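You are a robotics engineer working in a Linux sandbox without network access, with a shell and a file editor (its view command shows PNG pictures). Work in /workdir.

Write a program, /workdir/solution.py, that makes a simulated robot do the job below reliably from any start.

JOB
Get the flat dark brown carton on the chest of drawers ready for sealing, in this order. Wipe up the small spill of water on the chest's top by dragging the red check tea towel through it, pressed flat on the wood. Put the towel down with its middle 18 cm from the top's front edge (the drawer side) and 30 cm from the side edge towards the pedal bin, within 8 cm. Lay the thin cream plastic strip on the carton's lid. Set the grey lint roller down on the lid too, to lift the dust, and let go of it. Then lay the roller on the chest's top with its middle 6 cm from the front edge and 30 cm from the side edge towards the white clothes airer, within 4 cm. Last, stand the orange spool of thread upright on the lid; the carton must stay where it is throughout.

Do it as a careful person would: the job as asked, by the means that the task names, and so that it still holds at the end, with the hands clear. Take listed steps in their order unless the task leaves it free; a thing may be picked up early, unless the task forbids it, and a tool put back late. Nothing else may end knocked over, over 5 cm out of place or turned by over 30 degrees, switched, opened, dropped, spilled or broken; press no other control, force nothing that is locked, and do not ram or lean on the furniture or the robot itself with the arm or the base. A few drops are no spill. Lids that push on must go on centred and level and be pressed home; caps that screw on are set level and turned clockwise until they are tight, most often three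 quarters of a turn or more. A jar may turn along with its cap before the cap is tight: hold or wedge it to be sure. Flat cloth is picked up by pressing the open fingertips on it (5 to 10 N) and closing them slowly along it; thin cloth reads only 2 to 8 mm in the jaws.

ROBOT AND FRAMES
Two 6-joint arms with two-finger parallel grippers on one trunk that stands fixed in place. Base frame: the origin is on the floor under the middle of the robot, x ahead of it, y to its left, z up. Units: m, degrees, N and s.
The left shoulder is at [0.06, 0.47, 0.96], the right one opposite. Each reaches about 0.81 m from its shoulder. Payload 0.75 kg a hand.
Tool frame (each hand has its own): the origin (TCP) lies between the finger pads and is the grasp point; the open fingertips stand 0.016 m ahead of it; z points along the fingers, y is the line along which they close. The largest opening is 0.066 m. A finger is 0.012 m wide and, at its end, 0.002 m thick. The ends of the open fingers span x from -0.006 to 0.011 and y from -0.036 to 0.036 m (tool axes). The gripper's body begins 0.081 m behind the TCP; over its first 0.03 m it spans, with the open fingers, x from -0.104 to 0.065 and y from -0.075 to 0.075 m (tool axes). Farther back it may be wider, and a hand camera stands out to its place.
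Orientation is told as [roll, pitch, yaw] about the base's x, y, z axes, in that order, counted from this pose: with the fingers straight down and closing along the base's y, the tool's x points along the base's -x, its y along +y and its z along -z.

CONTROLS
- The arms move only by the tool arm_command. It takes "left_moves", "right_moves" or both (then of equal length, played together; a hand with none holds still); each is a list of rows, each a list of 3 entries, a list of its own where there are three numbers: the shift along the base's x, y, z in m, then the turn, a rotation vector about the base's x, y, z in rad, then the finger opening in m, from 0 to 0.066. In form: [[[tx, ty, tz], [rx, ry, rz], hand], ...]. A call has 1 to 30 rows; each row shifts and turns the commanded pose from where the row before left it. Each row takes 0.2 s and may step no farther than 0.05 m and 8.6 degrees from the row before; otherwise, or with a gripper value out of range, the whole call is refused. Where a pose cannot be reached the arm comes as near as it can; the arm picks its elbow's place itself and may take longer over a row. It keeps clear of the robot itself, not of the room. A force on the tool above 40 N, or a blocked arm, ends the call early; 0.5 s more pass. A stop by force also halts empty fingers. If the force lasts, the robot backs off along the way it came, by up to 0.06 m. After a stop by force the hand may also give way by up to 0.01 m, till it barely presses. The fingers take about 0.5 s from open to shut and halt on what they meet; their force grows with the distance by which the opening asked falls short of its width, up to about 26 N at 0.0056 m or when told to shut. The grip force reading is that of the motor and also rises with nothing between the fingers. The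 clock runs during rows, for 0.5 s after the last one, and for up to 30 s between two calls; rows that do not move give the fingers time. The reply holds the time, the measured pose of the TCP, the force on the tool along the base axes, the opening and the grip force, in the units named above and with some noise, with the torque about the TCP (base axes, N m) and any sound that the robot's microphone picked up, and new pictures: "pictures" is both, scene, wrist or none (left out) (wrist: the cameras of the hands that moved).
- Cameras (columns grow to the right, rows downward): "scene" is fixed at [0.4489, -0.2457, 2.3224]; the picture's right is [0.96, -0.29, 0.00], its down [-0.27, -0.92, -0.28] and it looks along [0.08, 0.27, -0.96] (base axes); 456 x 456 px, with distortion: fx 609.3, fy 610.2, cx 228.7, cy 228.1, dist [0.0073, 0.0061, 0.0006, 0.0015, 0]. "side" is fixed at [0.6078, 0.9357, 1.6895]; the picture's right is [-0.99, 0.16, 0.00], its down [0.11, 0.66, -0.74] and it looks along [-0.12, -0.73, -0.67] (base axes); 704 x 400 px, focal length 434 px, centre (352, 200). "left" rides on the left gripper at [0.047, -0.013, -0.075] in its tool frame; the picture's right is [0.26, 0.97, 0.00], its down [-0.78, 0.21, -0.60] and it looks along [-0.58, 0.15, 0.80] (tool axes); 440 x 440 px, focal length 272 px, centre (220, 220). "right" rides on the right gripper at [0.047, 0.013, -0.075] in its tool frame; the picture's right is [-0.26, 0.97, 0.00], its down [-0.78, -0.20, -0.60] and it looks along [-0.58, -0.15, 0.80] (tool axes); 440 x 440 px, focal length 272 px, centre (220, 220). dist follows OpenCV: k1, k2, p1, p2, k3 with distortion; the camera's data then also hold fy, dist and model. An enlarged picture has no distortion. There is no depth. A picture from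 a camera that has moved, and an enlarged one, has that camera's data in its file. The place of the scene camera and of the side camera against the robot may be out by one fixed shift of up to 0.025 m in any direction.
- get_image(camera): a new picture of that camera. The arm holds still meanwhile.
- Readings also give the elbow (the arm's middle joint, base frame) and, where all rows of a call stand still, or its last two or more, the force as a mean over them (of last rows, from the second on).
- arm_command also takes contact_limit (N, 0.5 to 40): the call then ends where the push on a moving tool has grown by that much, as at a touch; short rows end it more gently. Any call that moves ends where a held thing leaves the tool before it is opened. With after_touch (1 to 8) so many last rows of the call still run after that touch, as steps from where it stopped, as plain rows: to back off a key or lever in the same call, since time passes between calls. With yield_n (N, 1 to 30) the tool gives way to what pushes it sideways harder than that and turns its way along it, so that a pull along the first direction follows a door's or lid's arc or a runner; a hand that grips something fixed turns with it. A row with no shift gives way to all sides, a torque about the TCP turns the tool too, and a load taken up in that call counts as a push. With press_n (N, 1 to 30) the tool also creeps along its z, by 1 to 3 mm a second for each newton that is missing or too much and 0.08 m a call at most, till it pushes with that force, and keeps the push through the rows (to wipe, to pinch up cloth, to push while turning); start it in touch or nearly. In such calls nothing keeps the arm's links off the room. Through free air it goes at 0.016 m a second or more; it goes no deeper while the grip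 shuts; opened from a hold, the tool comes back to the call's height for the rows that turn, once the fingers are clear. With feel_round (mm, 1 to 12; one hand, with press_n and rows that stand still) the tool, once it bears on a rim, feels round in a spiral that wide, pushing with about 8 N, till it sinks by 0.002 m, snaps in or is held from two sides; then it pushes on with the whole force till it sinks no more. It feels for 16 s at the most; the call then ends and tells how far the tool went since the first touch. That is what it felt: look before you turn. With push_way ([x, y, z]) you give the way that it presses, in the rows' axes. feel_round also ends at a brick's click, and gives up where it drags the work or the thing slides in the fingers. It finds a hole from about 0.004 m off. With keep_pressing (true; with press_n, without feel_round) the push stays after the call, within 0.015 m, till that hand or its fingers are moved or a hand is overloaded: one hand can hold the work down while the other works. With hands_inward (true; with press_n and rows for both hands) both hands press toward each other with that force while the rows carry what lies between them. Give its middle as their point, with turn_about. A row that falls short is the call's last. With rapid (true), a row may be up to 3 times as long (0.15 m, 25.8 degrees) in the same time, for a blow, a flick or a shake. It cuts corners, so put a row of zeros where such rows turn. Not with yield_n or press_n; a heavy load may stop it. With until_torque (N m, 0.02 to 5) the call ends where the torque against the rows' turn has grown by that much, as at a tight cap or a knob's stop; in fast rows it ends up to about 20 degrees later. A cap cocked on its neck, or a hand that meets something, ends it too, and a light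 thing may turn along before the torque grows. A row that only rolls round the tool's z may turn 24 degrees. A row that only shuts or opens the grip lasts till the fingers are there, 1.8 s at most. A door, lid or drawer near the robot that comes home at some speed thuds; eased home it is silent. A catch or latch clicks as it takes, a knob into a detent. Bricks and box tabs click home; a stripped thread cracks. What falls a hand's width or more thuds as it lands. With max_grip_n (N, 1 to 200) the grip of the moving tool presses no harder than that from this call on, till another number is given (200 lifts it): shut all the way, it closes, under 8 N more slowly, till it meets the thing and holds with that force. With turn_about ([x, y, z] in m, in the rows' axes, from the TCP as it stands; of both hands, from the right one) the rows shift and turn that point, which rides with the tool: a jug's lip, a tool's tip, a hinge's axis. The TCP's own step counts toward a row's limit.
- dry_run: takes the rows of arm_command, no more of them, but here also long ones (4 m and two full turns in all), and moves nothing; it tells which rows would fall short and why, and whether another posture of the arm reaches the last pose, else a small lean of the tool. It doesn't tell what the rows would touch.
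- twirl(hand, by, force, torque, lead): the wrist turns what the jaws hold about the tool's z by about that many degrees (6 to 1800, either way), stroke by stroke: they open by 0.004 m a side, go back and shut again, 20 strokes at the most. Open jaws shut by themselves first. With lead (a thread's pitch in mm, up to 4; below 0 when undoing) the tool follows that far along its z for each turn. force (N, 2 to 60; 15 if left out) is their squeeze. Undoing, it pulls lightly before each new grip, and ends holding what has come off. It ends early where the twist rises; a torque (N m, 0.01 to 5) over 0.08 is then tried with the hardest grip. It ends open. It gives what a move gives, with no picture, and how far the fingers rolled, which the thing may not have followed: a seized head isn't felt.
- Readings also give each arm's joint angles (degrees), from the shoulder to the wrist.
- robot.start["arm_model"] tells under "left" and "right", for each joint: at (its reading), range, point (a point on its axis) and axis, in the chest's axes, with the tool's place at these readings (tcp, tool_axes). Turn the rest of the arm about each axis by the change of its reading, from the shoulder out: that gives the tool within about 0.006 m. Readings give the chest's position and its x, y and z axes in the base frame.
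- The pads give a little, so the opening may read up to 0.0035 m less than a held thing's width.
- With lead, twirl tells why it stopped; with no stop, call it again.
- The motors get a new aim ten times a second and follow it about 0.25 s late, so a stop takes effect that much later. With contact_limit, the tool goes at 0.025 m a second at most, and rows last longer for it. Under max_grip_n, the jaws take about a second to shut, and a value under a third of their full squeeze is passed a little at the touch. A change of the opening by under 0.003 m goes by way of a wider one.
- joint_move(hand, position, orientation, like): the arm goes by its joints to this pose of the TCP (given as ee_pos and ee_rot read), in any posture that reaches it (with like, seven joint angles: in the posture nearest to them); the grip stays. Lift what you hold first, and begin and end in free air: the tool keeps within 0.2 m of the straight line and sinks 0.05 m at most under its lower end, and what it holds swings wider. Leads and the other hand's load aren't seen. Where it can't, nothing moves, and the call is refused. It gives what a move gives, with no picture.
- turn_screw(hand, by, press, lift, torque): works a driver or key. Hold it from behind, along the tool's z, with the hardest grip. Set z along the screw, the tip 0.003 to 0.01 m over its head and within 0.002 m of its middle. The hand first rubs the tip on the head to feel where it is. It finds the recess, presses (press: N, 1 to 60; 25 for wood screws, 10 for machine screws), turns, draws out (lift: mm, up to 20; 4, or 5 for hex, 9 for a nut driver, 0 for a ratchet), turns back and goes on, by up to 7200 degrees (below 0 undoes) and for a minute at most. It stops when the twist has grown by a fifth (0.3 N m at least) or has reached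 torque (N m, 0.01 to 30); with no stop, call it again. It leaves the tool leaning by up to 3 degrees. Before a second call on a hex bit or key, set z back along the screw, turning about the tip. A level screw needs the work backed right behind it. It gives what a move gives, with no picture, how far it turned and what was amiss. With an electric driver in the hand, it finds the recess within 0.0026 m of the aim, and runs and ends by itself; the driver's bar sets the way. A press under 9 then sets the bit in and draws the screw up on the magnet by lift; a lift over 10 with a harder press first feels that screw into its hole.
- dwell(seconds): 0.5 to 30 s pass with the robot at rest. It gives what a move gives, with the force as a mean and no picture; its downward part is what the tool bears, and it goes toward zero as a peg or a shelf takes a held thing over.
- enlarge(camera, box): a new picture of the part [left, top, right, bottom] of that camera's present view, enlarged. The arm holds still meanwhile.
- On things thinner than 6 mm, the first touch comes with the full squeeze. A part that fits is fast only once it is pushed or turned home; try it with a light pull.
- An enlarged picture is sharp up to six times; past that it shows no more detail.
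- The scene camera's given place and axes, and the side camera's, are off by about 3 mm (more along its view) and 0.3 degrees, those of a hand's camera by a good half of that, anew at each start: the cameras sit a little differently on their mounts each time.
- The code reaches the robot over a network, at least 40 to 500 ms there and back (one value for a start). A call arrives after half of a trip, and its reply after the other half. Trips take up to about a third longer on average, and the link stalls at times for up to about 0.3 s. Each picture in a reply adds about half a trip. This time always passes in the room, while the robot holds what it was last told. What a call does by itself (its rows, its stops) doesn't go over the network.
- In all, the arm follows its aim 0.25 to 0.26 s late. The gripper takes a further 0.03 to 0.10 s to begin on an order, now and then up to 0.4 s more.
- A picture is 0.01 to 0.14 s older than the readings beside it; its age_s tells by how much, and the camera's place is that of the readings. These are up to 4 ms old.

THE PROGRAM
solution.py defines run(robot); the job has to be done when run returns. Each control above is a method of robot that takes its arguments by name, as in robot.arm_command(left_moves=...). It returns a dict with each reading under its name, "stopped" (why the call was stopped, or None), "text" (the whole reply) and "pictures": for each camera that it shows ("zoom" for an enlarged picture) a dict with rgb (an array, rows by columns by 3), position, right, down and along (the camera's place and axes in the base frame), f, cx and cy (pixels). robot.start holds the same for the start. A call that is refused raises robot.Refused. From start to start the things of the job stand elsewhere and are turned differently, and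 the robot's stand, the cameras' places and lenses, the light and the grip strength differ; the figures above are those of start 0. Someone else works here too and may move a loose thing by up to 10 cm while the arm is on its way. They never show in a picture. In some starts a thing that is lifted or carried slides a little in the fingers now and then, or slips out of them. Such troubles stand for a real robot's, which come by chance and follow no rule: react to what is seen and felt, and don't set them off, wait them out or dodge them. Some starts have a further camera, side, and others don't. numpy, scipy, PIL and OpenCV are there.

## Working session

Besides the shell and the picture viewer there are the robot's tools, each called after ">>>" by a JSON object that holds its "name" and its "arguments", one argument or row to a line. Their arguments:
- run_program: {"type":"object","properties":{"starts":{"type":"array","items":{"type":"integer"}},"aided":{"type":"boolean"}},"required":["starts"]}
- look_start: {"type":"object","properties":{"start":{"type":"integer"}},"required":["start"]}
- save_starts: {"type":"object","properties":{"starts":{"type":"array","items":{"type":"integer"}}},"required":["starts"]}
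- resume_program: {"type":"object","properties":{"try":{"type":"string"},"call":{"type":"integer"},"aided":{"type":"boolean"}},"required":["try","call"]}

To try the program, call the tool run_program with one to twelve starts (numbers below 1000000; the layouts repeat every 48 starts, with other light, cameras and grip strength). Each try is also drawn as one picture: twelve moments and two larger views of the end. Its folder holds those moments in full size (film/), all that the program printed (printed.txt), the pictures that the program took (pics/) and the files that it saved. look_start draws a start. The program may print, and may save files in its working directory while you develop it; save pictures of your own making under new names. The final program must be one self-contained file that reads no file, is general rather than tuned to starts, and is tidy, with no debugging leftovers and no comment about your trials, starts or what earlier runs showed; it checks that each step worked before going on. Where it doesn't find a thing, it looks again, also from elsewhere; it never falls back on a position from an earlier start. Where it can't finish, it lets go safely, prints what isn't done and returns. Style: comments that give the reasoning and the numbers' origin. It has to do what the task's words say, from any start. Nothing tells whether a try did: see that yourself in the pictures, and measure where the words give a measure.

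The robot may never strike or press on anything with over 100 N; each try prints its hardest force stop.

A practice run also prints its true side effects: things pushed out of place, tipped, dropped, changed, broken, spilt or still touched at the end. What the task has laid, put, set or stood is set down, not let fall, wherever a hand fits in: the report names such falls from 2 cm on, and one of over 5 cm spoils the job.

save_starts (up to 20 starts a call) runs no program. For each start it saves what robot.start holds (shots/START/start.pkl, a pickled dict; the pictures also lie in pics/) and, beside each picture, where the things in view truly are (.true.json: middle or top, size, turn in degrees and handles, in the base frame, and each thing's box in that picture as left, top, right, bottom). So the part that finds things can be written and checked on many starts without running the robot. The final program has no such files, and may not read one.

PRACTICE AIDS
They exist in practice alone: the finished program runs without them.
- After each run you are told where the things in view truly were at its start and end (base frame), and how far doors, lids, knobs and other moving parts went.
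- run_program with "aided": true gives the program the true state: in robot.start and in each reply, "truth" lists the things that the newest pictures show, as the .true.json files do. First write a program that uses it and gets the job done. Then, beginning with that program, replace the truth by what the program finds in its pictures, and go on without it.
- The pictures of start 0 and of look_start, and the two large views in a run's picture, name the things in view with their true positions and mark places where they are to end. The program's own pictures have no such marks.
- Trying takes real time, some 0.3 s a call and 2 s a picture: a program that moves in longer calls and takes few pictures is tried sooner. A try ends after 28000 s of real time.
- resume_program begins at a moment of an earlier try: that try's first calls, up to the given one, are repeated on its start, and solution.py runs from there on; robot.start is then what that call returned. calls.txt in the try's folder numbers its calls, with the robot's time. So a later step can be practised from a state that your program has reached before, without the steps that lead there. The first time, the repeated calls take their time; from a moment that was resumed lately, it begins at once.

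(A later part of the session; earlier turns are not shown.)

```bash
cd /workdir/dev; sed -n '/plan spool/,$p' ../runs/028_start58/log.txt | grep -v -e " find " | sed -e 's/survey towel.*| spool/sv spool/' | cut -c1-140 | head -70; python v_hover.py spool 028_start58
```

```text
167 264.4 plan spool left  c5 g62 x4 t40 l0 r0.53/0.51 >[127 -228 97] y-15
168 272.5     mv l 11 [-104 -325 176] e[-4 0 -1] 1.7d F [-5, 18, -10] g 0.0658 r0.525    CARTON2 
169 274.2     mv l 5 [-32 -344 100] e[1 -0 6] 1.0d F [0, -2, 6] g 0.0658 r0.520   IN[7 0 99]t0y-57 CARTON2 
170 274.2   hover spool 90 0.62  moved [0 0 0] err[-3 0 0] tilt0
170 274.2 HITCH the spool is not where it was
171 276.0     mv l 4 [-100 -329 161] e[5 -4 -26] 2.3d F [1, 0, -9] g 0.0658 r0.527    CARTON2 
172 276.9     mv l 1 [-104 -326 187] e[0 -1 0] 0.3d F [3, 1, -9] g 0.0658 r0.533    CARTON2 
173 279.8     mv l 11 [-307 -172 222] e[1 -2 22] 3.2d F [3, -15, 10] g 0.0658 r0.498    CARTON2 
177 279.8 sv spool [28 -359 21]y-57.0 t0 real757
177 279.8 again stand the spool on the lid
177 279.8 plan spool left  c5 g62 x4 t40 l0 r0.53/0.51 >[127 -228 97] y-15
178 288.4     mv l 11 [-106 -316 177] e[-6 9 0] 1.4d F [-5, 14, -6] g 0.0658 r0.520    CARTON2 
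179 290.1     mv l 5 [-32 -344 99] e[0 -1 4] 0.9d F [0, -4, 7] g 0.0658 r0.518   IN[5 2 98]t0y-57 CARTON2 
180 290.1   hover spool 90 0.94  moved [26 -1 1] err[23 -1 1] tilt0
181 292.6     mv l 4 [3 -345 77] e[1 2 -7] 0.9d F [-7, 13, -4] g 0.0621 r0.528   IN[15 -8 59]t0y-57 CARTON2 
182 293.8     mv l 3 [19 -352 61] e[-1 0 0] 0.4d F [-11, 18, -2] g 0.0621 r0.533   IN[19 -5 36]t0y-57 CARTON2 
183 293.8   hover spool 45 0.76 (+0.10@3) moved [2 0 1] err[25 -1 2] tilt0
184 295.4     mv l 3 [39 -357 40] e[-0 0 -1] 0.2d F [-13, 18, -2] g 0.0621 r0.537   IN[22 -6 7]t0y-57 CARTON2 
185 295.4   hover spool 18 0.77  moved [2 -1 -1] err[27 -1 1] tilt0
186 296.9     mv l 2 [52 -361 27] e[0 -0 0] 0.1d F [-15, 20, -2] g 0.0618 r0.543   IN[24 -5 -13]t0y-57 CARTON2 
186 296.9   at off(tool) [-0 -0 -0] [28 -359 21]y-57.0 t0
187 298.8     mv l 5 [54 -362 27]  F [-6, 8, 1] g 0.0139 r0.544   IN[26 -4 -15]t1y-57 CARTON2 
188 299.9     mv l 1 [55 -362 28]  F [-5, 8, 1] g 0.0082 r0.544   IN[29 -3 -20]t12y-55 CARTON2 
188 299.9   closed 0.0082 [23 -356 24]y-55.0 t12
188 299.9   LOST None
188 299.9 HITCH the spool is not in the hand
189 301.8     mv l 4 [55 -362 27]  F [-6, 8, 0] g 0.0165 r0.544   IN[33 -3 -21]t0y-57 CARTON2 
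190 302.9     mv l 2 [55 -362 33] e[0 1 -7] 0.5d F [-11, 18, -6] g 0.0165 r0.547   IN[33 -3 -21]t0y-56 CARTON2 
191 304.7     mv l 4 [54 -363 37] e[-1 -1 -4] 0.5d F [-6, 12, -5] g 0.0623 r0.549   IN[41 -2 -13]t0y-56 CARTON2 
192 306.2     mv l 4 [22 -357 77] e[4 -5 -10] 0.9d F [14, -22, 3] g 0.0623 r0.544   IN[41 1 39]t0y-56 CARTON2 
193 307.9     mv l 5 [-66 -337 186] e[1 -4 -1] 0.7d F [0, 0, -9] g 0.0623 r0.553    CARTON2 
194 310.9     mv l 11 [-310 -171 222] e[-2 -1 22] 3.0d F [3, -16, 10] g 0.0652 r0.497    CARTON2 
198 310.9 sv spool [18 -354 21]y-56.0 t0 real815
198 310.9 again stand the spool on the lid
198 310.9 plan spool left  c4 g62 x4 t40 l0 r0.49/0.51 >[127 -228 97] y15
199 318.1     mv l 8 [-81 -254 183] e[-5 9 6] 1.2d F [0, -1, 7] g 0.0652 r0.457    CARTON2 
200 320.0     mv l 6 [-29 -310 86] e[-1 3 -8] 0.7d F [-10, 13, -4] g 0.0652 r0.462   IN[-7 1 90]t0y-56 CARTON2 
201 320.0   hover spool 90 0.82 (+0.12@3) moved [13 -1 6] err[11 -0 6] tilt0
202 322.2     mv l 3 [-5 -321 90] e[3 -1 1] 0.5d F [-12, 14, -5] g 0.0621 r0.481   IN[16 -8 77]t0y-56 CARTON2 
203 323.4     mv l 3 [5 -333 65] e[-1 1 -1] 0.4d F [-12, 15, -2] g 0.0621 r0.485   IN[10 -7 48]t0y-56 CARTON2 
204 323.4   hover spool 45 0.89  moved [-1 1 1] err[10 0 7] tilt0
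205 325.0     mv l 3 [16 -347 45] e[-1 -1 -1] 0.2d F [-12, 14, -2] g 0.0621 r0.493   IN[12 -6 21]t0y-56 CARTON2 
206 325.0   hover spool 18 0.87  moved [1 -1 -1] err[11 -0 6] tilt0
207 326.4     mv l 2 [27 -354 30] e[0 1 -0] 0.4d F [-13, 15, -2] g 0.0621 r0.498   IN[12 -8 2]t0y-56 CARTON2 
207 326.4   at off(tool) [0 1 0] [18 -354 21]y-56.0 t0
208 328.4     mv l 5 [28 -355 31]  F [-7, 8, 1] g 0.0207 r0.499   IN[13 -6 1]t0y-56 CARTON2 
209 329.2     mv l 1 [29 -354 31]  F [-4, 8, 1] g 0.0207 r0.499   IN[14 -6 0]t0y-56 CARTON2 
209 329.2   closed 0.0207 [20 -351 22]y-56.0 t0
210 330.5     mv l 3 [28 -354 48] e[2 0 -18] 1.6d F [-6, 6, -9] g 0.0207 r0.511   IN[13 -6 2]t2y-56 CARTON2 
211 332.0     mv l 4 [29 -361 133] e[2 -6 -8] 0.7d F [0, 1, -8] g 0.0207 r0.550   IN[12 -6 2]t1y-56 CARTON2 
212 333.8     mv l 6 [131 -229 147] e[2 -2 6] 0.6d F [22, -16, 9] g 0.0207 r0.539   IN[10 -6 2]t1y-42 CARTON2 
213 333.8   over IN[10 -6 2]t1y-42 CARTON2 held [4 -2 2]
214 335.1     mv l 2 [128 -226 127] e[-1 2 1] 0.2d F [20, -14, 5] g 0.0207 r0.525   IN[10 -5 2]t1y-42 CARTON2 
215 336.2     mv l 2 [129 -225 115] e[-0 2 5] 0.6d F [16, -12, 6] g 0.0207 r0.518   IN[10 -6 2]t1y-41 CARTON2 
216 337.1     mv l 1 [129 -226 115] e[-0 1 5] 0.6d F [12, -8, 5] g 0.0207 r0.518   IN[10 -5 1]t1y-41 CARTON2 
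217 337.9     mv l 1 [128 -227 108] e[-1 1 7] 0.7d F [9, -5, 7] g 0.0207 r0.514   IN[11 -6 2]t1y-42 CARTON2 
217 337.9   down off(tool) [-3 0 -6] [121 -227 99]y-42.0 t1
218 340.1     mv l 4 [128 -227 107]  F [0, 2, 0] g 0.0284 r0.513   IN[12 -5 4]t0y-42 CARTON2 
219 341.4     mv l 3 [126 -227 113] e[-2 -1 -6] 0.8d F [-12, 8, -8] g 0.0284 r0.518   IN[15 -3 10]t0y-42 CARTON2 
220 342.9     mv l 4 [128 -227 119] e[-0 -0 -2] 0.3d F [-3, 3, -3] g 0.0625 r0.520   IN[19 -5 13]t0y-42 CARTON2 
221 344.3     mv l 4 [102 -209 162] e[8 -3 -4] 0.3d F [19, -13, 6] g 0.0625 r0.516   IN[24 -7 66]t0y-42 CARTON2 
222 347.8     mv l 13 [-312 -173 216] e[-4 -4 16] 1.1d F [3, -15, 9] g 0.0654 r0.494    CARTON2 
226 347.8 sv spool [122 -227 96]y-42.0 t0 real880
226 347.8 done stand the spool on the lid
226 347.8 end real880 cpu86
```

View /workdir/v/t.png

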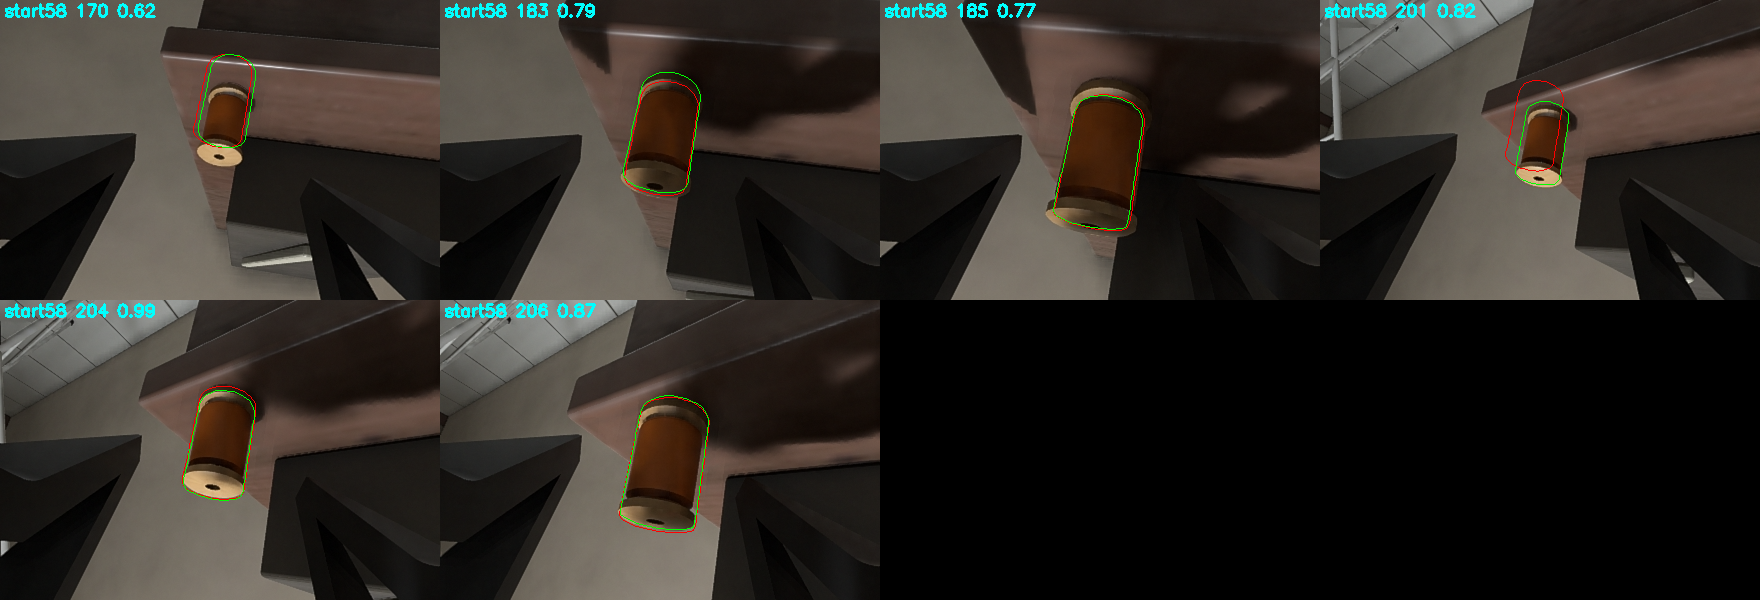

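```bash
cd /workdir/dev; wc -l src/*; cat src/10_head* src/20_view*
```

```text
  104 src/10_head.py
  126 src/20_view.py
  232 src/30_things.py
  217 src/50_arm.py
   88 src/55_calib.py
  355 src/60_plan.py
  186 src/70_eyes.py
  377 src/80_job.py
 1685 total
"""Gets the carton on the chest of drawers ready for sealing.

All places are in the base frame as the scene camera sees it. That camera may be shifted, and the
hands are not quite where their motors say, so each hand first finds its true pose in this frame
by looking at the towel's check pattern. The hand camera has a last look before every grasp, and
the scene camera checks every step. Units: m, degrees, N.
"""
from contextlib import suppress
from copy import copy
from dataclasses import dataclass
from typing import Callable

import cv2
import numpy as np
from scipy import ndimage
from scipy.spatial.distance import cdist
from scipy.spatial.transform import Rotation

# ------------------------------------------------------------------ the things and the job
# Sizes are those of the things themselves, measured on rectified pictures.
TOP = 0.95                                 # height of the chest's top
CHEST = np.array([0.446, 0.80])            # its depth and width; the wall is right behind it
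CARTON = np.array([0.36, 0.19, 0.075])
LID = TOP + CARTON[2]

# From the job: (from the front edge, to the left of the top's middle). The pedal bin stands on the
# left and the airer on the right, so 0.30 m from their side edges is 0.10 m off the middle.
TOWEL_GOAL, TOWEL_WITHIN = np.array([0.18, CHEST[1] / 2 - 0.30]), 0.08
ROLLER_GOAL, ROLLER_WITHIN = np.array([0.06, 0.30 - CHEST[1] / 2]), 0.04

UP = np.array([0.0, 0.0, 1.0])


class GiveUp(Exception):
    """The job cannot be finished; the text says why."""


class Hitch(GiveUp):
    """This attempt cannot go on, but another one may succeed after a new look at the room."""


def turn_z(yaw):
    """Rotation matrix (or a stack of them) about the vertical."""
    return Rotation.from_rotvec(np.radians(yaw)[..., None] * UP).as_matrix()


def unit(v):
    return v / np.linalg.norm(v, axis=-1, keepdims=True)


def grid(*axes):
    """All combinations of the axes' values, one per row."""
    return np.stack(np.meshgrid(*axes, indexing="ij"), -1).reshape(-1, len(axes))


def steps(half, step):
    """Values from -half to half, with 0 among them."""
    count = round(half / step)
    return np.arange(-count, count + 1) * step


def ramp(x, low, high):
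    """0 at low, 1 at high, straight between them."""
    return np.clip((x - low) / (high - low), 0, 1)


@dataclass
class Pose:
    """A place and a set of axes (columns). Both may be stacks."""
    p: np.ndarray
    R: np.ndarray

    def __matmul__(self, other):
        return Pose(self.p + (self.R @ other.p[..., None])[..., 0], self.R @ other.R)

    def __getitem__(self, index):
        return Pose(self.p[index], self.R[index])

    def inverse(self):
        back = np.swapaxes(self.R, -1, -2)
        return Pose(-(back @ self.p[..., None])[..., 0], back)

    def world(self, points):
        return points @ np.swapaxes(self.R, -1, -2) + (self.p[..., None, :] if np.ndim(points) > 1 else self.p)

    def local(self, points):
        return (points - self.p) @ self.R

    def shifted(self, by):
        return Pose(self.p + by, self.R)

    def twisted(self, twist):
        """Turned about its own origin by twist[:3] (rad) and shifted by twist[3:]."""
        return Pose(self.p + twist[3:], Rotation.from_rotvec(twist[:3]).as_matrix() @ self.R)

    @property
    def yaw(self):
        return np.degrees(np.arctan2(self.R[..., 1, 0], self.R[..., 0, 0]))


def flat(x, y, z, yaw):
    """The pose (or poses) of something that lies level."""
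    return Pose(np.stack(np.broadcast_arrays(x, y, z), -1).astype(float), turn_z(np.asarray(yaw, float)))


# ------------------------------------------------------------------ pictures
LIGHT, RED, WARM = 0, 1, 2


class View:
    """One picture with its camera.

    Colours are logarithms, so that a camera's gain and cast are mere offsets: LIGHT is green,
    RED is red + blue - 2 green, WARM is red - blue. RED hardly changes with shadow or glare: it
    is 0.09 higher on the wood and over 0.25 higher on the towel's lines than on anything pale.
    """

    def __init__(self, picture, move=None):
        self.camera = Pose(np.array(picture["position"], float),
                           np.array([picture[k] for k in ("right", "down", "along")], float).T)
        if move is not None:
            self.camera = move @ self.camera
        self.focal = picture["f"]
        self.lens = np.array([[self.focal, 0, picture["cx"] - 0.5],
                              [0, picture.get("fy") or self.focal, picture["cy"] - 0.5], [0, 0, 1]])
        rgb = picture["rgb"].astype(np.float32)
        if picture.get("dist") is not None:
            rgb = cv2.undistort(rgb, self.lens, np.array(picture["dist"], float))
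        # The blur and the 6 grey levels keep the grain of dark pixels from ruling the logarithm.
        r, g, b = cv2.split(np.log(blur(rgb, 0.7) + 6))
        self.colour = np.dstack([g, r + b - 2 * g, r - b])
        self.shape = g.shape

    def pixels(self, points):
        matrix = self.lens @ self.camera.R.T
        matrix = np.c_[matrix, -matrix @ self.camera.p].astype(np.float32)
        seen = cv2.transform(np.asarray(points, np.float32).reshape(-1, 1, 3), matrix)
        return (seen[..., :2] / np.maximum(seen[..., 2:], 0.01)).reshape(np.shape(points)[:-1] + (2,))

    def pixel(self, point):
        """The size of a pixel at that point."""
        return np.linalg.norm(point - self.camera.p) / self.focal

    def sample(self, image, points):
        """The values that an image of this view has at points in space; 0 outside the picture."""
        return read(image, self.pixels(points))


def read(image, pixels):
    """Bilinear samples of an image at an array of (column, row)."""
    at = pixels.reshape(-1, 2).astype(np.float32)
    # cv2.remap takes less than 32767 places a side, so they are folded into rows.
    folded = np.resize(at, (len(at) // 1024 + 1, 1024, 2))
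    values = cv2.remap(np.asarray(image, np.float32), folded, None, cv2.INTER_LINEAR)
    return values.reshape((-1,) + image.shape[2:])[:len(at)].reshape(pixels.shape[:-1] + image.shape[2:])


def blur(image, sigma):
    return cv2.GaussianBlur(np.asarray(image, np.float32), (0, 0), sigma)


def disc(radius):
    return cv2.getStructuringElement(cv2.MORPH_ELLIPSE, (2 * int(round(radius)) + 1,) * 2)


def grow(mask, radius):
    return cv2.dilate(mask.astype(np.uint8), disc(radius)) > 0


def biggest(mask):
    labels, count = ndimage.label(mask)
    return labels == 1 + np.argmax(np.bincount(labels.ravel(), minlength=2)[1:])


class Sheet:
    """A grid of square cells over a level rectangle, given in the axes of a pose."""

    def __init__(self, frame, low, high, cell):
        self.frame, self.low, self.cell = frame, np.array(low, float), cell
        along, across = (np.arange(a, b + cell / 2, cell) for a, b in zip(low, high))
        self.flat = grid(along, across).reshape(len(along), len(across), 2)

    def points(self, height):
        return self.frame.world(np.dstack([self.flat, np.full(self.flat.shape[:2], height - self.frame.p[2])]))

    def sample(self, image, points):
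        return read(image, (self.frame.local(points)[..., 1::-1] - self.low[::-1]) / self.cell)


def rectangle_rim(size, count):
    """Points round a level rectangle about the origin, and their outward normals."""
    points, normals = [], []
    for normal in ([1, 0], [-1, 0], [0, 1], [0, -1]):
        along = np.linspace(-0.48, 0.48, count)[:, None] * np.abs(normal[::-1])
        points.append((np.array(normal) / 2 + along) * size[:2])
        normals.append(np.tile(normal, (count, 1)))
    return (np.pad(np.vstack(a).astype(float), ((0, 0), (0, 1))) for a in (points, normals))


def find_chest(picture):
    """The chest's frame (origin at the middle of the top's front edge, x to the back, y to the left)
    and the move that puts the scene camera at its true height above the top. None if not seen."""
    view = View(picture)
    light, wood = view.colour[..., LIGHT], np.clip(view.colour[..., RED] - np.median(view.colour[..., RED]), -0.1, 0.15) / 0.25
    rim, normal = rectangle_rim(CHEST, 100)

    def top(guess):
        return flat(guess[..., 0], guess[..., 1], TOP + guess[..., 2], guess[..., 3])

    def contrast(guess, width, every=1):
        inside, outside = (view.sample(wood, top(guess).world((rim + side * width * normal)[::every])) for side in (-1, 1))
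        return inside - outside

    # The robot faces the chest from within reach. The carton's side can pass for an edge of the top,
    # so the first guess must also hold no floor: nothing light that is neither wood nor near the towel's lines.
    no_floor = (blur(wood, 2) > 0.15) | grow(redness(view) > 0.5, 14) | (light < np.percentile(light, 90) - 0.8)
    guesses = grid(0.6 + steps(0.24, 0.02), steps(0.7, 0.02), [0], steps(6, 6))
    within = top(guesses).world(grid(steps(0.2, 0.04), steps(0.38, 0.02), [0]))
    best = guesses[np.argmax(contrast(guesses, 0.02, 3).mean(-1) + 2 * view.sample(no_floor, within).mean(-1))]
    for width in (0.012, 0.006, 0.003, 0.002):
        # The search narrows with the probe. As the carton can hide much of an edge, the fine fits
        # use only the stretches that have wood well inside them.
        bare = 1 if width > 0.01 else ramp(contrast(best, 0.018), 0.15, 0.3)
        guesses = best + grid(*[steps(width * 1.5, width / 2)] * 2, steps(width * 3, width), steps(200 * width, 100 * width))
        best = guesses[np.argmax(np.mean(contrast(guesses, width) * bare, -1))]
    if contrast(best, 0.004).mean() < 0.1:
        return None
    middle = flat(best[0], best[1], TOP, best[3])
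    return middle.shifted(-middle.R[:, 0] * CHEST[0] / 2), flat(0, 0, -best[2], 0)
```

```bash
cd /workdir/dev; cat src/30_things*
```

```text
# ------------------------------------------------------------------ finding the things
def box(length, width, height):
    return grid(*[(-size / 2, size / 2) for size in (length, width, height)])


def turned(*rings):
    """Corners of a round piece along x, from rings of (x, radius)."""
    angle = np.radians(np.arange(0, 360, 15))
    return np.array([[x, radius * np.cos(a), radius * np.sin(a)] for x, radius in rings for a in angle])


def rod(start, end, radius):
    return turned((start, radius), (end, radius))


@dataclass
class Part:
    """A convex piece of a thing."""
    corners: np.ndarray
    tint: tuple      # the mix of LIGHT, RED and WARM in which it stands out from wood, lid and floor
    low: tuple       # the range of its colour in light and shade, against the towel's white
    high: tuple


@dataclass(eq=False)
class Kind:
    """A thing's shape, with x along its length, and the ways in which it can rest."""
    name: str
    parts: list
    rests: list      # (height of its middle, its tilt about y, the yaws that look different)
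    width: float = 0.0       # between the jaws
    feet: tuple = (0,)       # x of the places that need support
    holds: tuple = (0,)      # x of the places to hold it by, the best first
    lean: float = 0          # how far the hand may lean about its length, where that is level
    roomy: float = 0.06      # a safe distance from its feet to an edge
    sharp: tuple = ()        # the edge_score that it reaches, and its likes do not, for the scene camera and for a hand's
    details: tuple = ()      # convex pieces that show in a close view, where they differ from the parts

    def resting(self, rest, x, y, floor, yaw):
        height, tilt, _ = self.rests[rest]
        return flat(x, y, floor + height, yaw) @ Pose(np.zeros(3), Rotation.from_euler("y", tilt, True).as_matrix())


STRIP = Kind("strip", [Part(box(0.17, 0.014, 0.012), (1, -4, 0), (-0.5, -0.08, -0.2), (1, 0.04, 0.15))],
             rests=[(0.006, 0, np.arange(0, 180, 4.0))], width=0.014, feet=(-0.07, 0.07),
             holds=(0, 0.02, -0.02, 0.04, -0.04, 0.06, -0.06), lean=12, roomy=0.03, sharp=(0.8, 0.87))
# The roller's weight is in its head, so its handle hovers level. It is held there too: by the
# handle, the narrow pads cannot keep it from swinging head down.
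HANDLE = turned((-0.113, 0.005), (-0.108, 0.0105), (-0.099, 0.0138), (-0.066, 0.0152), (0.005, 0.0102))
ROLLER = Kind("roller", [Part(rod(0.005, 0.105, 0.0258), (1, -4, -1), (-0.9, -0.06, -0.25), (0.5, 0.04, 0.06)),
                         Part(HANDLE, (0, -4, -3), (-1.4, -0.04, -0.3), (-0.1, 0.06, 0.02))],
              rests=[(0.0255, 0, np.arange(0, 360, 6.0))], width=0.051, feet=(0.005, 0.08),
              holds=(0.035, 0.02, 0.05, 0.06), lean=24, sharp=(0.68, 0.6))
SPOOL = Kind("spool", [Part(rod(-0.0215, 0.0215, 0.014), (0.6, -4, 0.8), (-2.5, -3, 0.15), (1, 0, 5))],
             rests=[(0.0215, -90, np.zeros(1)), (0.014, 0, np.arange(0, 180, 15.0))], width=0.022, holds=(0.004,),
             lean=24, sharp=(0.72, 0.75), details=(rod(0.019, 0.0215, 0.0142), rod(-0.019, 0.019, 0.0127), rod(-0.0215, -0.019, 0.0142)))
BOX = Kind("carton", [Part(box(*CARTON[:2], 0) + UP * CARTON[2] / 2, None, (-1.5, -0.06, -0.08), (-0.4, 0.035, 0.2))],
           rests=[(CARTON[2] / 2, 0, np.arange(0, 180, 3.0))])


def outline(corners, eye, count=40):
    """Evenly spaced points on the outline that a convex piece shows to an eye, and their outward normals."""
    middle = corners.mean(0)
    ray = unit(middle - eye)
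    across = np.linalg.svd(ray[None])[2][1:]
    seen = (corners - eye) @ across.T / np.maximum((corners - eye) @ ray, 0.002)[:, None]
    order = cv2.convexHull(seen.astype(np.float32), returnPoints=False)[:, 0]
    start, end = corners[order], corners[np.roll(order, -1)]
    length = np.linalg.norm(seen[np.roll(order, -1)] - seen[order], axis=1) + 1e-9
    at = np.interp((np.arange(count) + 0.5) / count * length.sum(), np.r_[0, np.cumsum(length)], np.arange(len(order) + 1))
    edge = at.astype(int)
    points = start[edge] + (at - edge)[:, None] * (end - start)[edge]
    normals = unit(np.cross((end - start)[edge], points - eye))
    return points, normals * np.sign(np.sum(normals * (points - middle), 1, keepdims=True))


def rim_score(view, kind, pose, shifts, width, hidden=None):
    """How well the thing's outline fits at pose + each shift: 1 where all of it is an edge of the right sense.

    Only differences of colour count, so this serves in any camera and light. Rim points that
    `hidden` (an image) covers are left out, but more than half must be seen for a full score.
    """
    total = seen = 0
    free = np.float32(np.ones(view.shape) if hidden is None else ~hidden)
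    for part in kind.parts:
        points, normals = outline(pose.world(part.corners), view.camera.p, 80 if kind is BOX else 40)
        inside, outside = (view.pixels(shifts[:, None] + points + side * width * normals) for side in (-1, 1))
        step = read(view.colour, inside) - read(view.colour, outside)
        # The lid is lighter than the wood in one place and darker in another: any change counts for it.
        step = np.linalg.norm(step * (1, 5, 2), axis=-1) if part.tint is None else step @ part.tint
        valid = (read(free, inside) > 0.99) & (read(free, outside) > 0.99)
        total = total + np.sum(np.tanh(step / 0.6) * valid, 1)
        seen = seen + valid.mean(1) / len(kind.parts)
    return total / (len(kind.parts) * len(points) * np.maximum(seen, 0.6))


def edge_score(view, kind, pose, shifts, width, hidden=None, share=0.5):
    """Like rim_score, but for close views, where light and background can give an edge either sense.

    What counts is that the colour changes more across the outline than right beside it. That
    `share` of the outline must be seen for a full score.
    """
    total = seen = count = 0
    free = np.float32(np.ones(view.shape) if hidden is None else ~hidden)
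    nearer = np.zeros(view.shape, bool)
    pieces = [pose.world(corners) for corners in kind.details or [part.corners for part in kind.parts]]
    for corners in sorted(pieces, key=lambda piece: np.linalg.norm(piece.mean(0) - view.camera.p)):
        points, normals = outline(corners, view.camera.p, 60)
        shows = view.sample(nearer, points) < 0.5
        nearer = nearer | covers(view, corners)
        pixels = np.array([view.pixels(shifts[:, None] + points + side * width * normals) for side in (-3, -1, 1, 3)])
        inner, across, outer = np.linalg.norm(np.diff(read(view.colour, pixels) * (1, 3, 2), axis=0), axis=-1)
        valid = shows & np.all(read(free, pixels[1:3]) > 0.99, 0)
        total = total + np.sum(np.tanh(np.maximum(across - np.minimum(inner, outer), 0) / 0.12) * valid, 1)
        seen, count = seen + valid.sum(1), count + shows.sum()
    return total / np.maximum(seen, count * share)


def likeness(view, part, white):
    """An image that is near 1 where the part's colour shows."""
    within = np.minimum(view.colour - white - part.low, part.high - (view.colour - white))
    return np.prod(ramp(within / (0.2, 0.02, 0.05), -1, 1), -1).astype(np.float32)


def colour_score(view, kind, pose, shifts, images):
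    """The share of the thing's inside that has its colour."""
    score = 0
    for part, image in zip(kind.parts, images):
        corners = pose.world(part.corners)
        rim, middle = outline(corners, view.camera.p, 12)[0], corners.mean(0)
        inner = np.vstack([middle + share * (rim - middle) for share in (0.25, 0.65)])
        score = score + view.sample(image, shifts[:, None] + inner).mean(1) / len(images)
    return score


def refine(view, kind, pose, reach, turn, hidden=None, score=rim_score, by_hand=False):
    """The best fit within about `reach` and `turn` degrees of pose, and its score.

    A hand's camera is near enough for an error of its own height to show, so there the height may
    vary too. It also sees things end on, so a shift must pay for itself, or the fit would drift.
    """
    first, pixel, spread = pose.p, view.pixel(pose.p), (5 * reach, 5 * reach, 0.016)
    length = np.linalg.norm(kind.parts[0].corners[:, :2], axis=1).max()
    step = 0.003
    while True:
        shifts = grid(steps(reach, step), steps(reach, step), steps(step * by_hand, step))
        fine = np.degrees(step / length)
        poses = [pose.twisted(np.r_[np.radians(a) * UP, 0, 0, 0]) for a in steps(turn * (pose.R[2, 0] < 0.7), fine)]
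        scores = np.array([score(view, kind, each, shifts, max(step, 1.5 * pixel), hidden) for each in poses])
        drift = np.sum(((pose.p + shifts - first) / spread) ** 2, 1)
        which, where = np.unravel_index(np.argmax(scores - by_hand * drift), scores.shape)
        pose = poses[which].shifted(shifts[where])
        if step < 0.001:
            return pose, scores[which, where]
        reach, turn, step = step, fine, step / 2


def search(view, kind, white, places, hidden=None):
    """The best fit of a thing whose foot is at one of `places`: (pose, score from 0 to 1)."""
    images = [likeness(view, part, white) for part in kind.parts]
    if hidden is not None:
        images = [image * ~hidden for image in images]
    best = []
    for rest, (height, _, yaws) in enumerate(kind.rests if len(places) else ()):
        # The middle of the thing lies on or right beside its first part, which rules out most places at once.
        middles = places + UP * (height + kind.parts[0].corners[:, 2].mean())
        spots = places[view.sample(cv2.dilate(images[0], disc(3)), middles) > 0.5]
        for yaw in yaws if len(spots) else ():
            pose = kind.resting(rest, *spots.mean(0), yaw)
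            shifts = spots - spots.mean(0)
            colour = colour_score(view, kind, pose, shifts, images)
            keep = np.argsort(-colour)[:300]
            score = colour[keep] * rim_score(view, kind, pose, shifts[keep], 0.008 if kind is BOX else 0.004, hidden)
            best.append((score.max(), pose.shifted(shifts[keep[np.argmax(score)]])))
    fits = [(None, 0.0)]
    for _, pose in sorted(best, key=lambda b: -b[0])[:4]:
        pose, score = refine(view, kind, pose, 0.009, 3, hidden)
        fits.append((pose, score * colour_score(view, kind, pose, np.zeros((1, 3)), images)[0]))
    return max(fits, key=lambda fit: fit[1])


def covers(view, corners):
    """The pixels that a convex piece takes up; none if it reaches behind the camera."""
    if view.camera.local(corners)[:, 2].min() < 0.005:
        return np.zeros(view.shape, bool)
    hull = cv2.convexHull(np.round(view.pixels(corners)).astype(np.int32))
    return cv2.fillConvexPoly(np.zeros(view.shape, np.uint8), hull, 1) > 0


def redness(view):
    """An image that is near 1 on the towel's red lines: red pixels with a much lighter one close by."""
    light = view.colour[..., LIGHT]
    cloth = cv2.dilate(light, disc(6)) > np.percentile(light, 90) - 0.9
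    return ramp(view.colour[..., RED] - np.median(view.colour[..., RED]), 0.13, 0.4) * cloth


def find_towel(view, sheet):
    """The cells of the sheet that the towel covers, and the colour of its white. None if not seen."""
    cells = sheet.points(TOP + 0.002)
    colour, lines = view.sample(view.colour, cells), view.sample(redness(view), cells) > 0.5
    # The lines are up to 0.08 m apart and end at the hem, so closing the gaps gives the cloth.
    pad = round(0.06 / sheet.cell)
    wide = np.pad(cv2.morphologyEx(lines.astype(np.uint8), cv2.MORPH_OPEN, np.ones((2, 2))), pad) > 0
    closed = ndimage.distance_transform_edt(ndimage.distance_transform_edt(~wide) < pad) > pad - 1
    core = biggest(closed[pad:-pad, pad:-pad])
    plain = core & ~grow(lines, 0.006 / sheet.cell)
    if plain.sum() * sheet.cell ** 2 < 0.01:
        return None
    white = np.median(colour[plain], 0)
    # Beyond the outermost lines, the hem is what is light and not the colour of glaring wood.
    pale = (colour[..., LIGHT] > white[LIGHT] - 0.55) & (colour[..., RED] < white[RED] + 0.04)
    cloth = np.uint8(core | grow(core, 0.025 / sheet.cell) & pale)
    cloth = cv2.morphologyEx(cv2.morphologyEx(cloth, cv2.MORPH_CLOSE, disc(2)), cv2.MORPH_OPEN, disc(4))
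    return ndimage.binary_fill_holes(biggest(cloth > 0)), white


def dullness(view, sheet, bare):
    """For each cell, how much less red it is than nearly all the bare wood 0.045 m round it.

    Water greys the wood, by 0.04 under glare and 0.25 elsewhere. Glare, shadows and edges also
    change the colour, but not against all sides of a patch so small.
    """
    colour = view.sample(view.colour, sheet.points(TOP))
    weight = blur(bare, 0.005 / sheet.cell)
    red = blur((colour[..., RED] + colour[..., WARM]) * bare, 0.005 / sheet.cell) / np.maximum(weight, 1e-3)
    angles = np.radians(np.arange(0, 360, 22.5))
    ring = np.array([ndimage.shift(np.where(weight > 0.6, red, np.inf), 0.045 / sheet.cell * np.array([np.cos(a), np.sin(a)]),
                                   order=0, cval=np.inf) for a in angles])
    ring.sort(0)
    return blur(np.where((weight > 0.9) & np.isfinite(ring[8]), np.maximum(ring[1] - red, 0), 0), 0.008 / sheet.cell)
```

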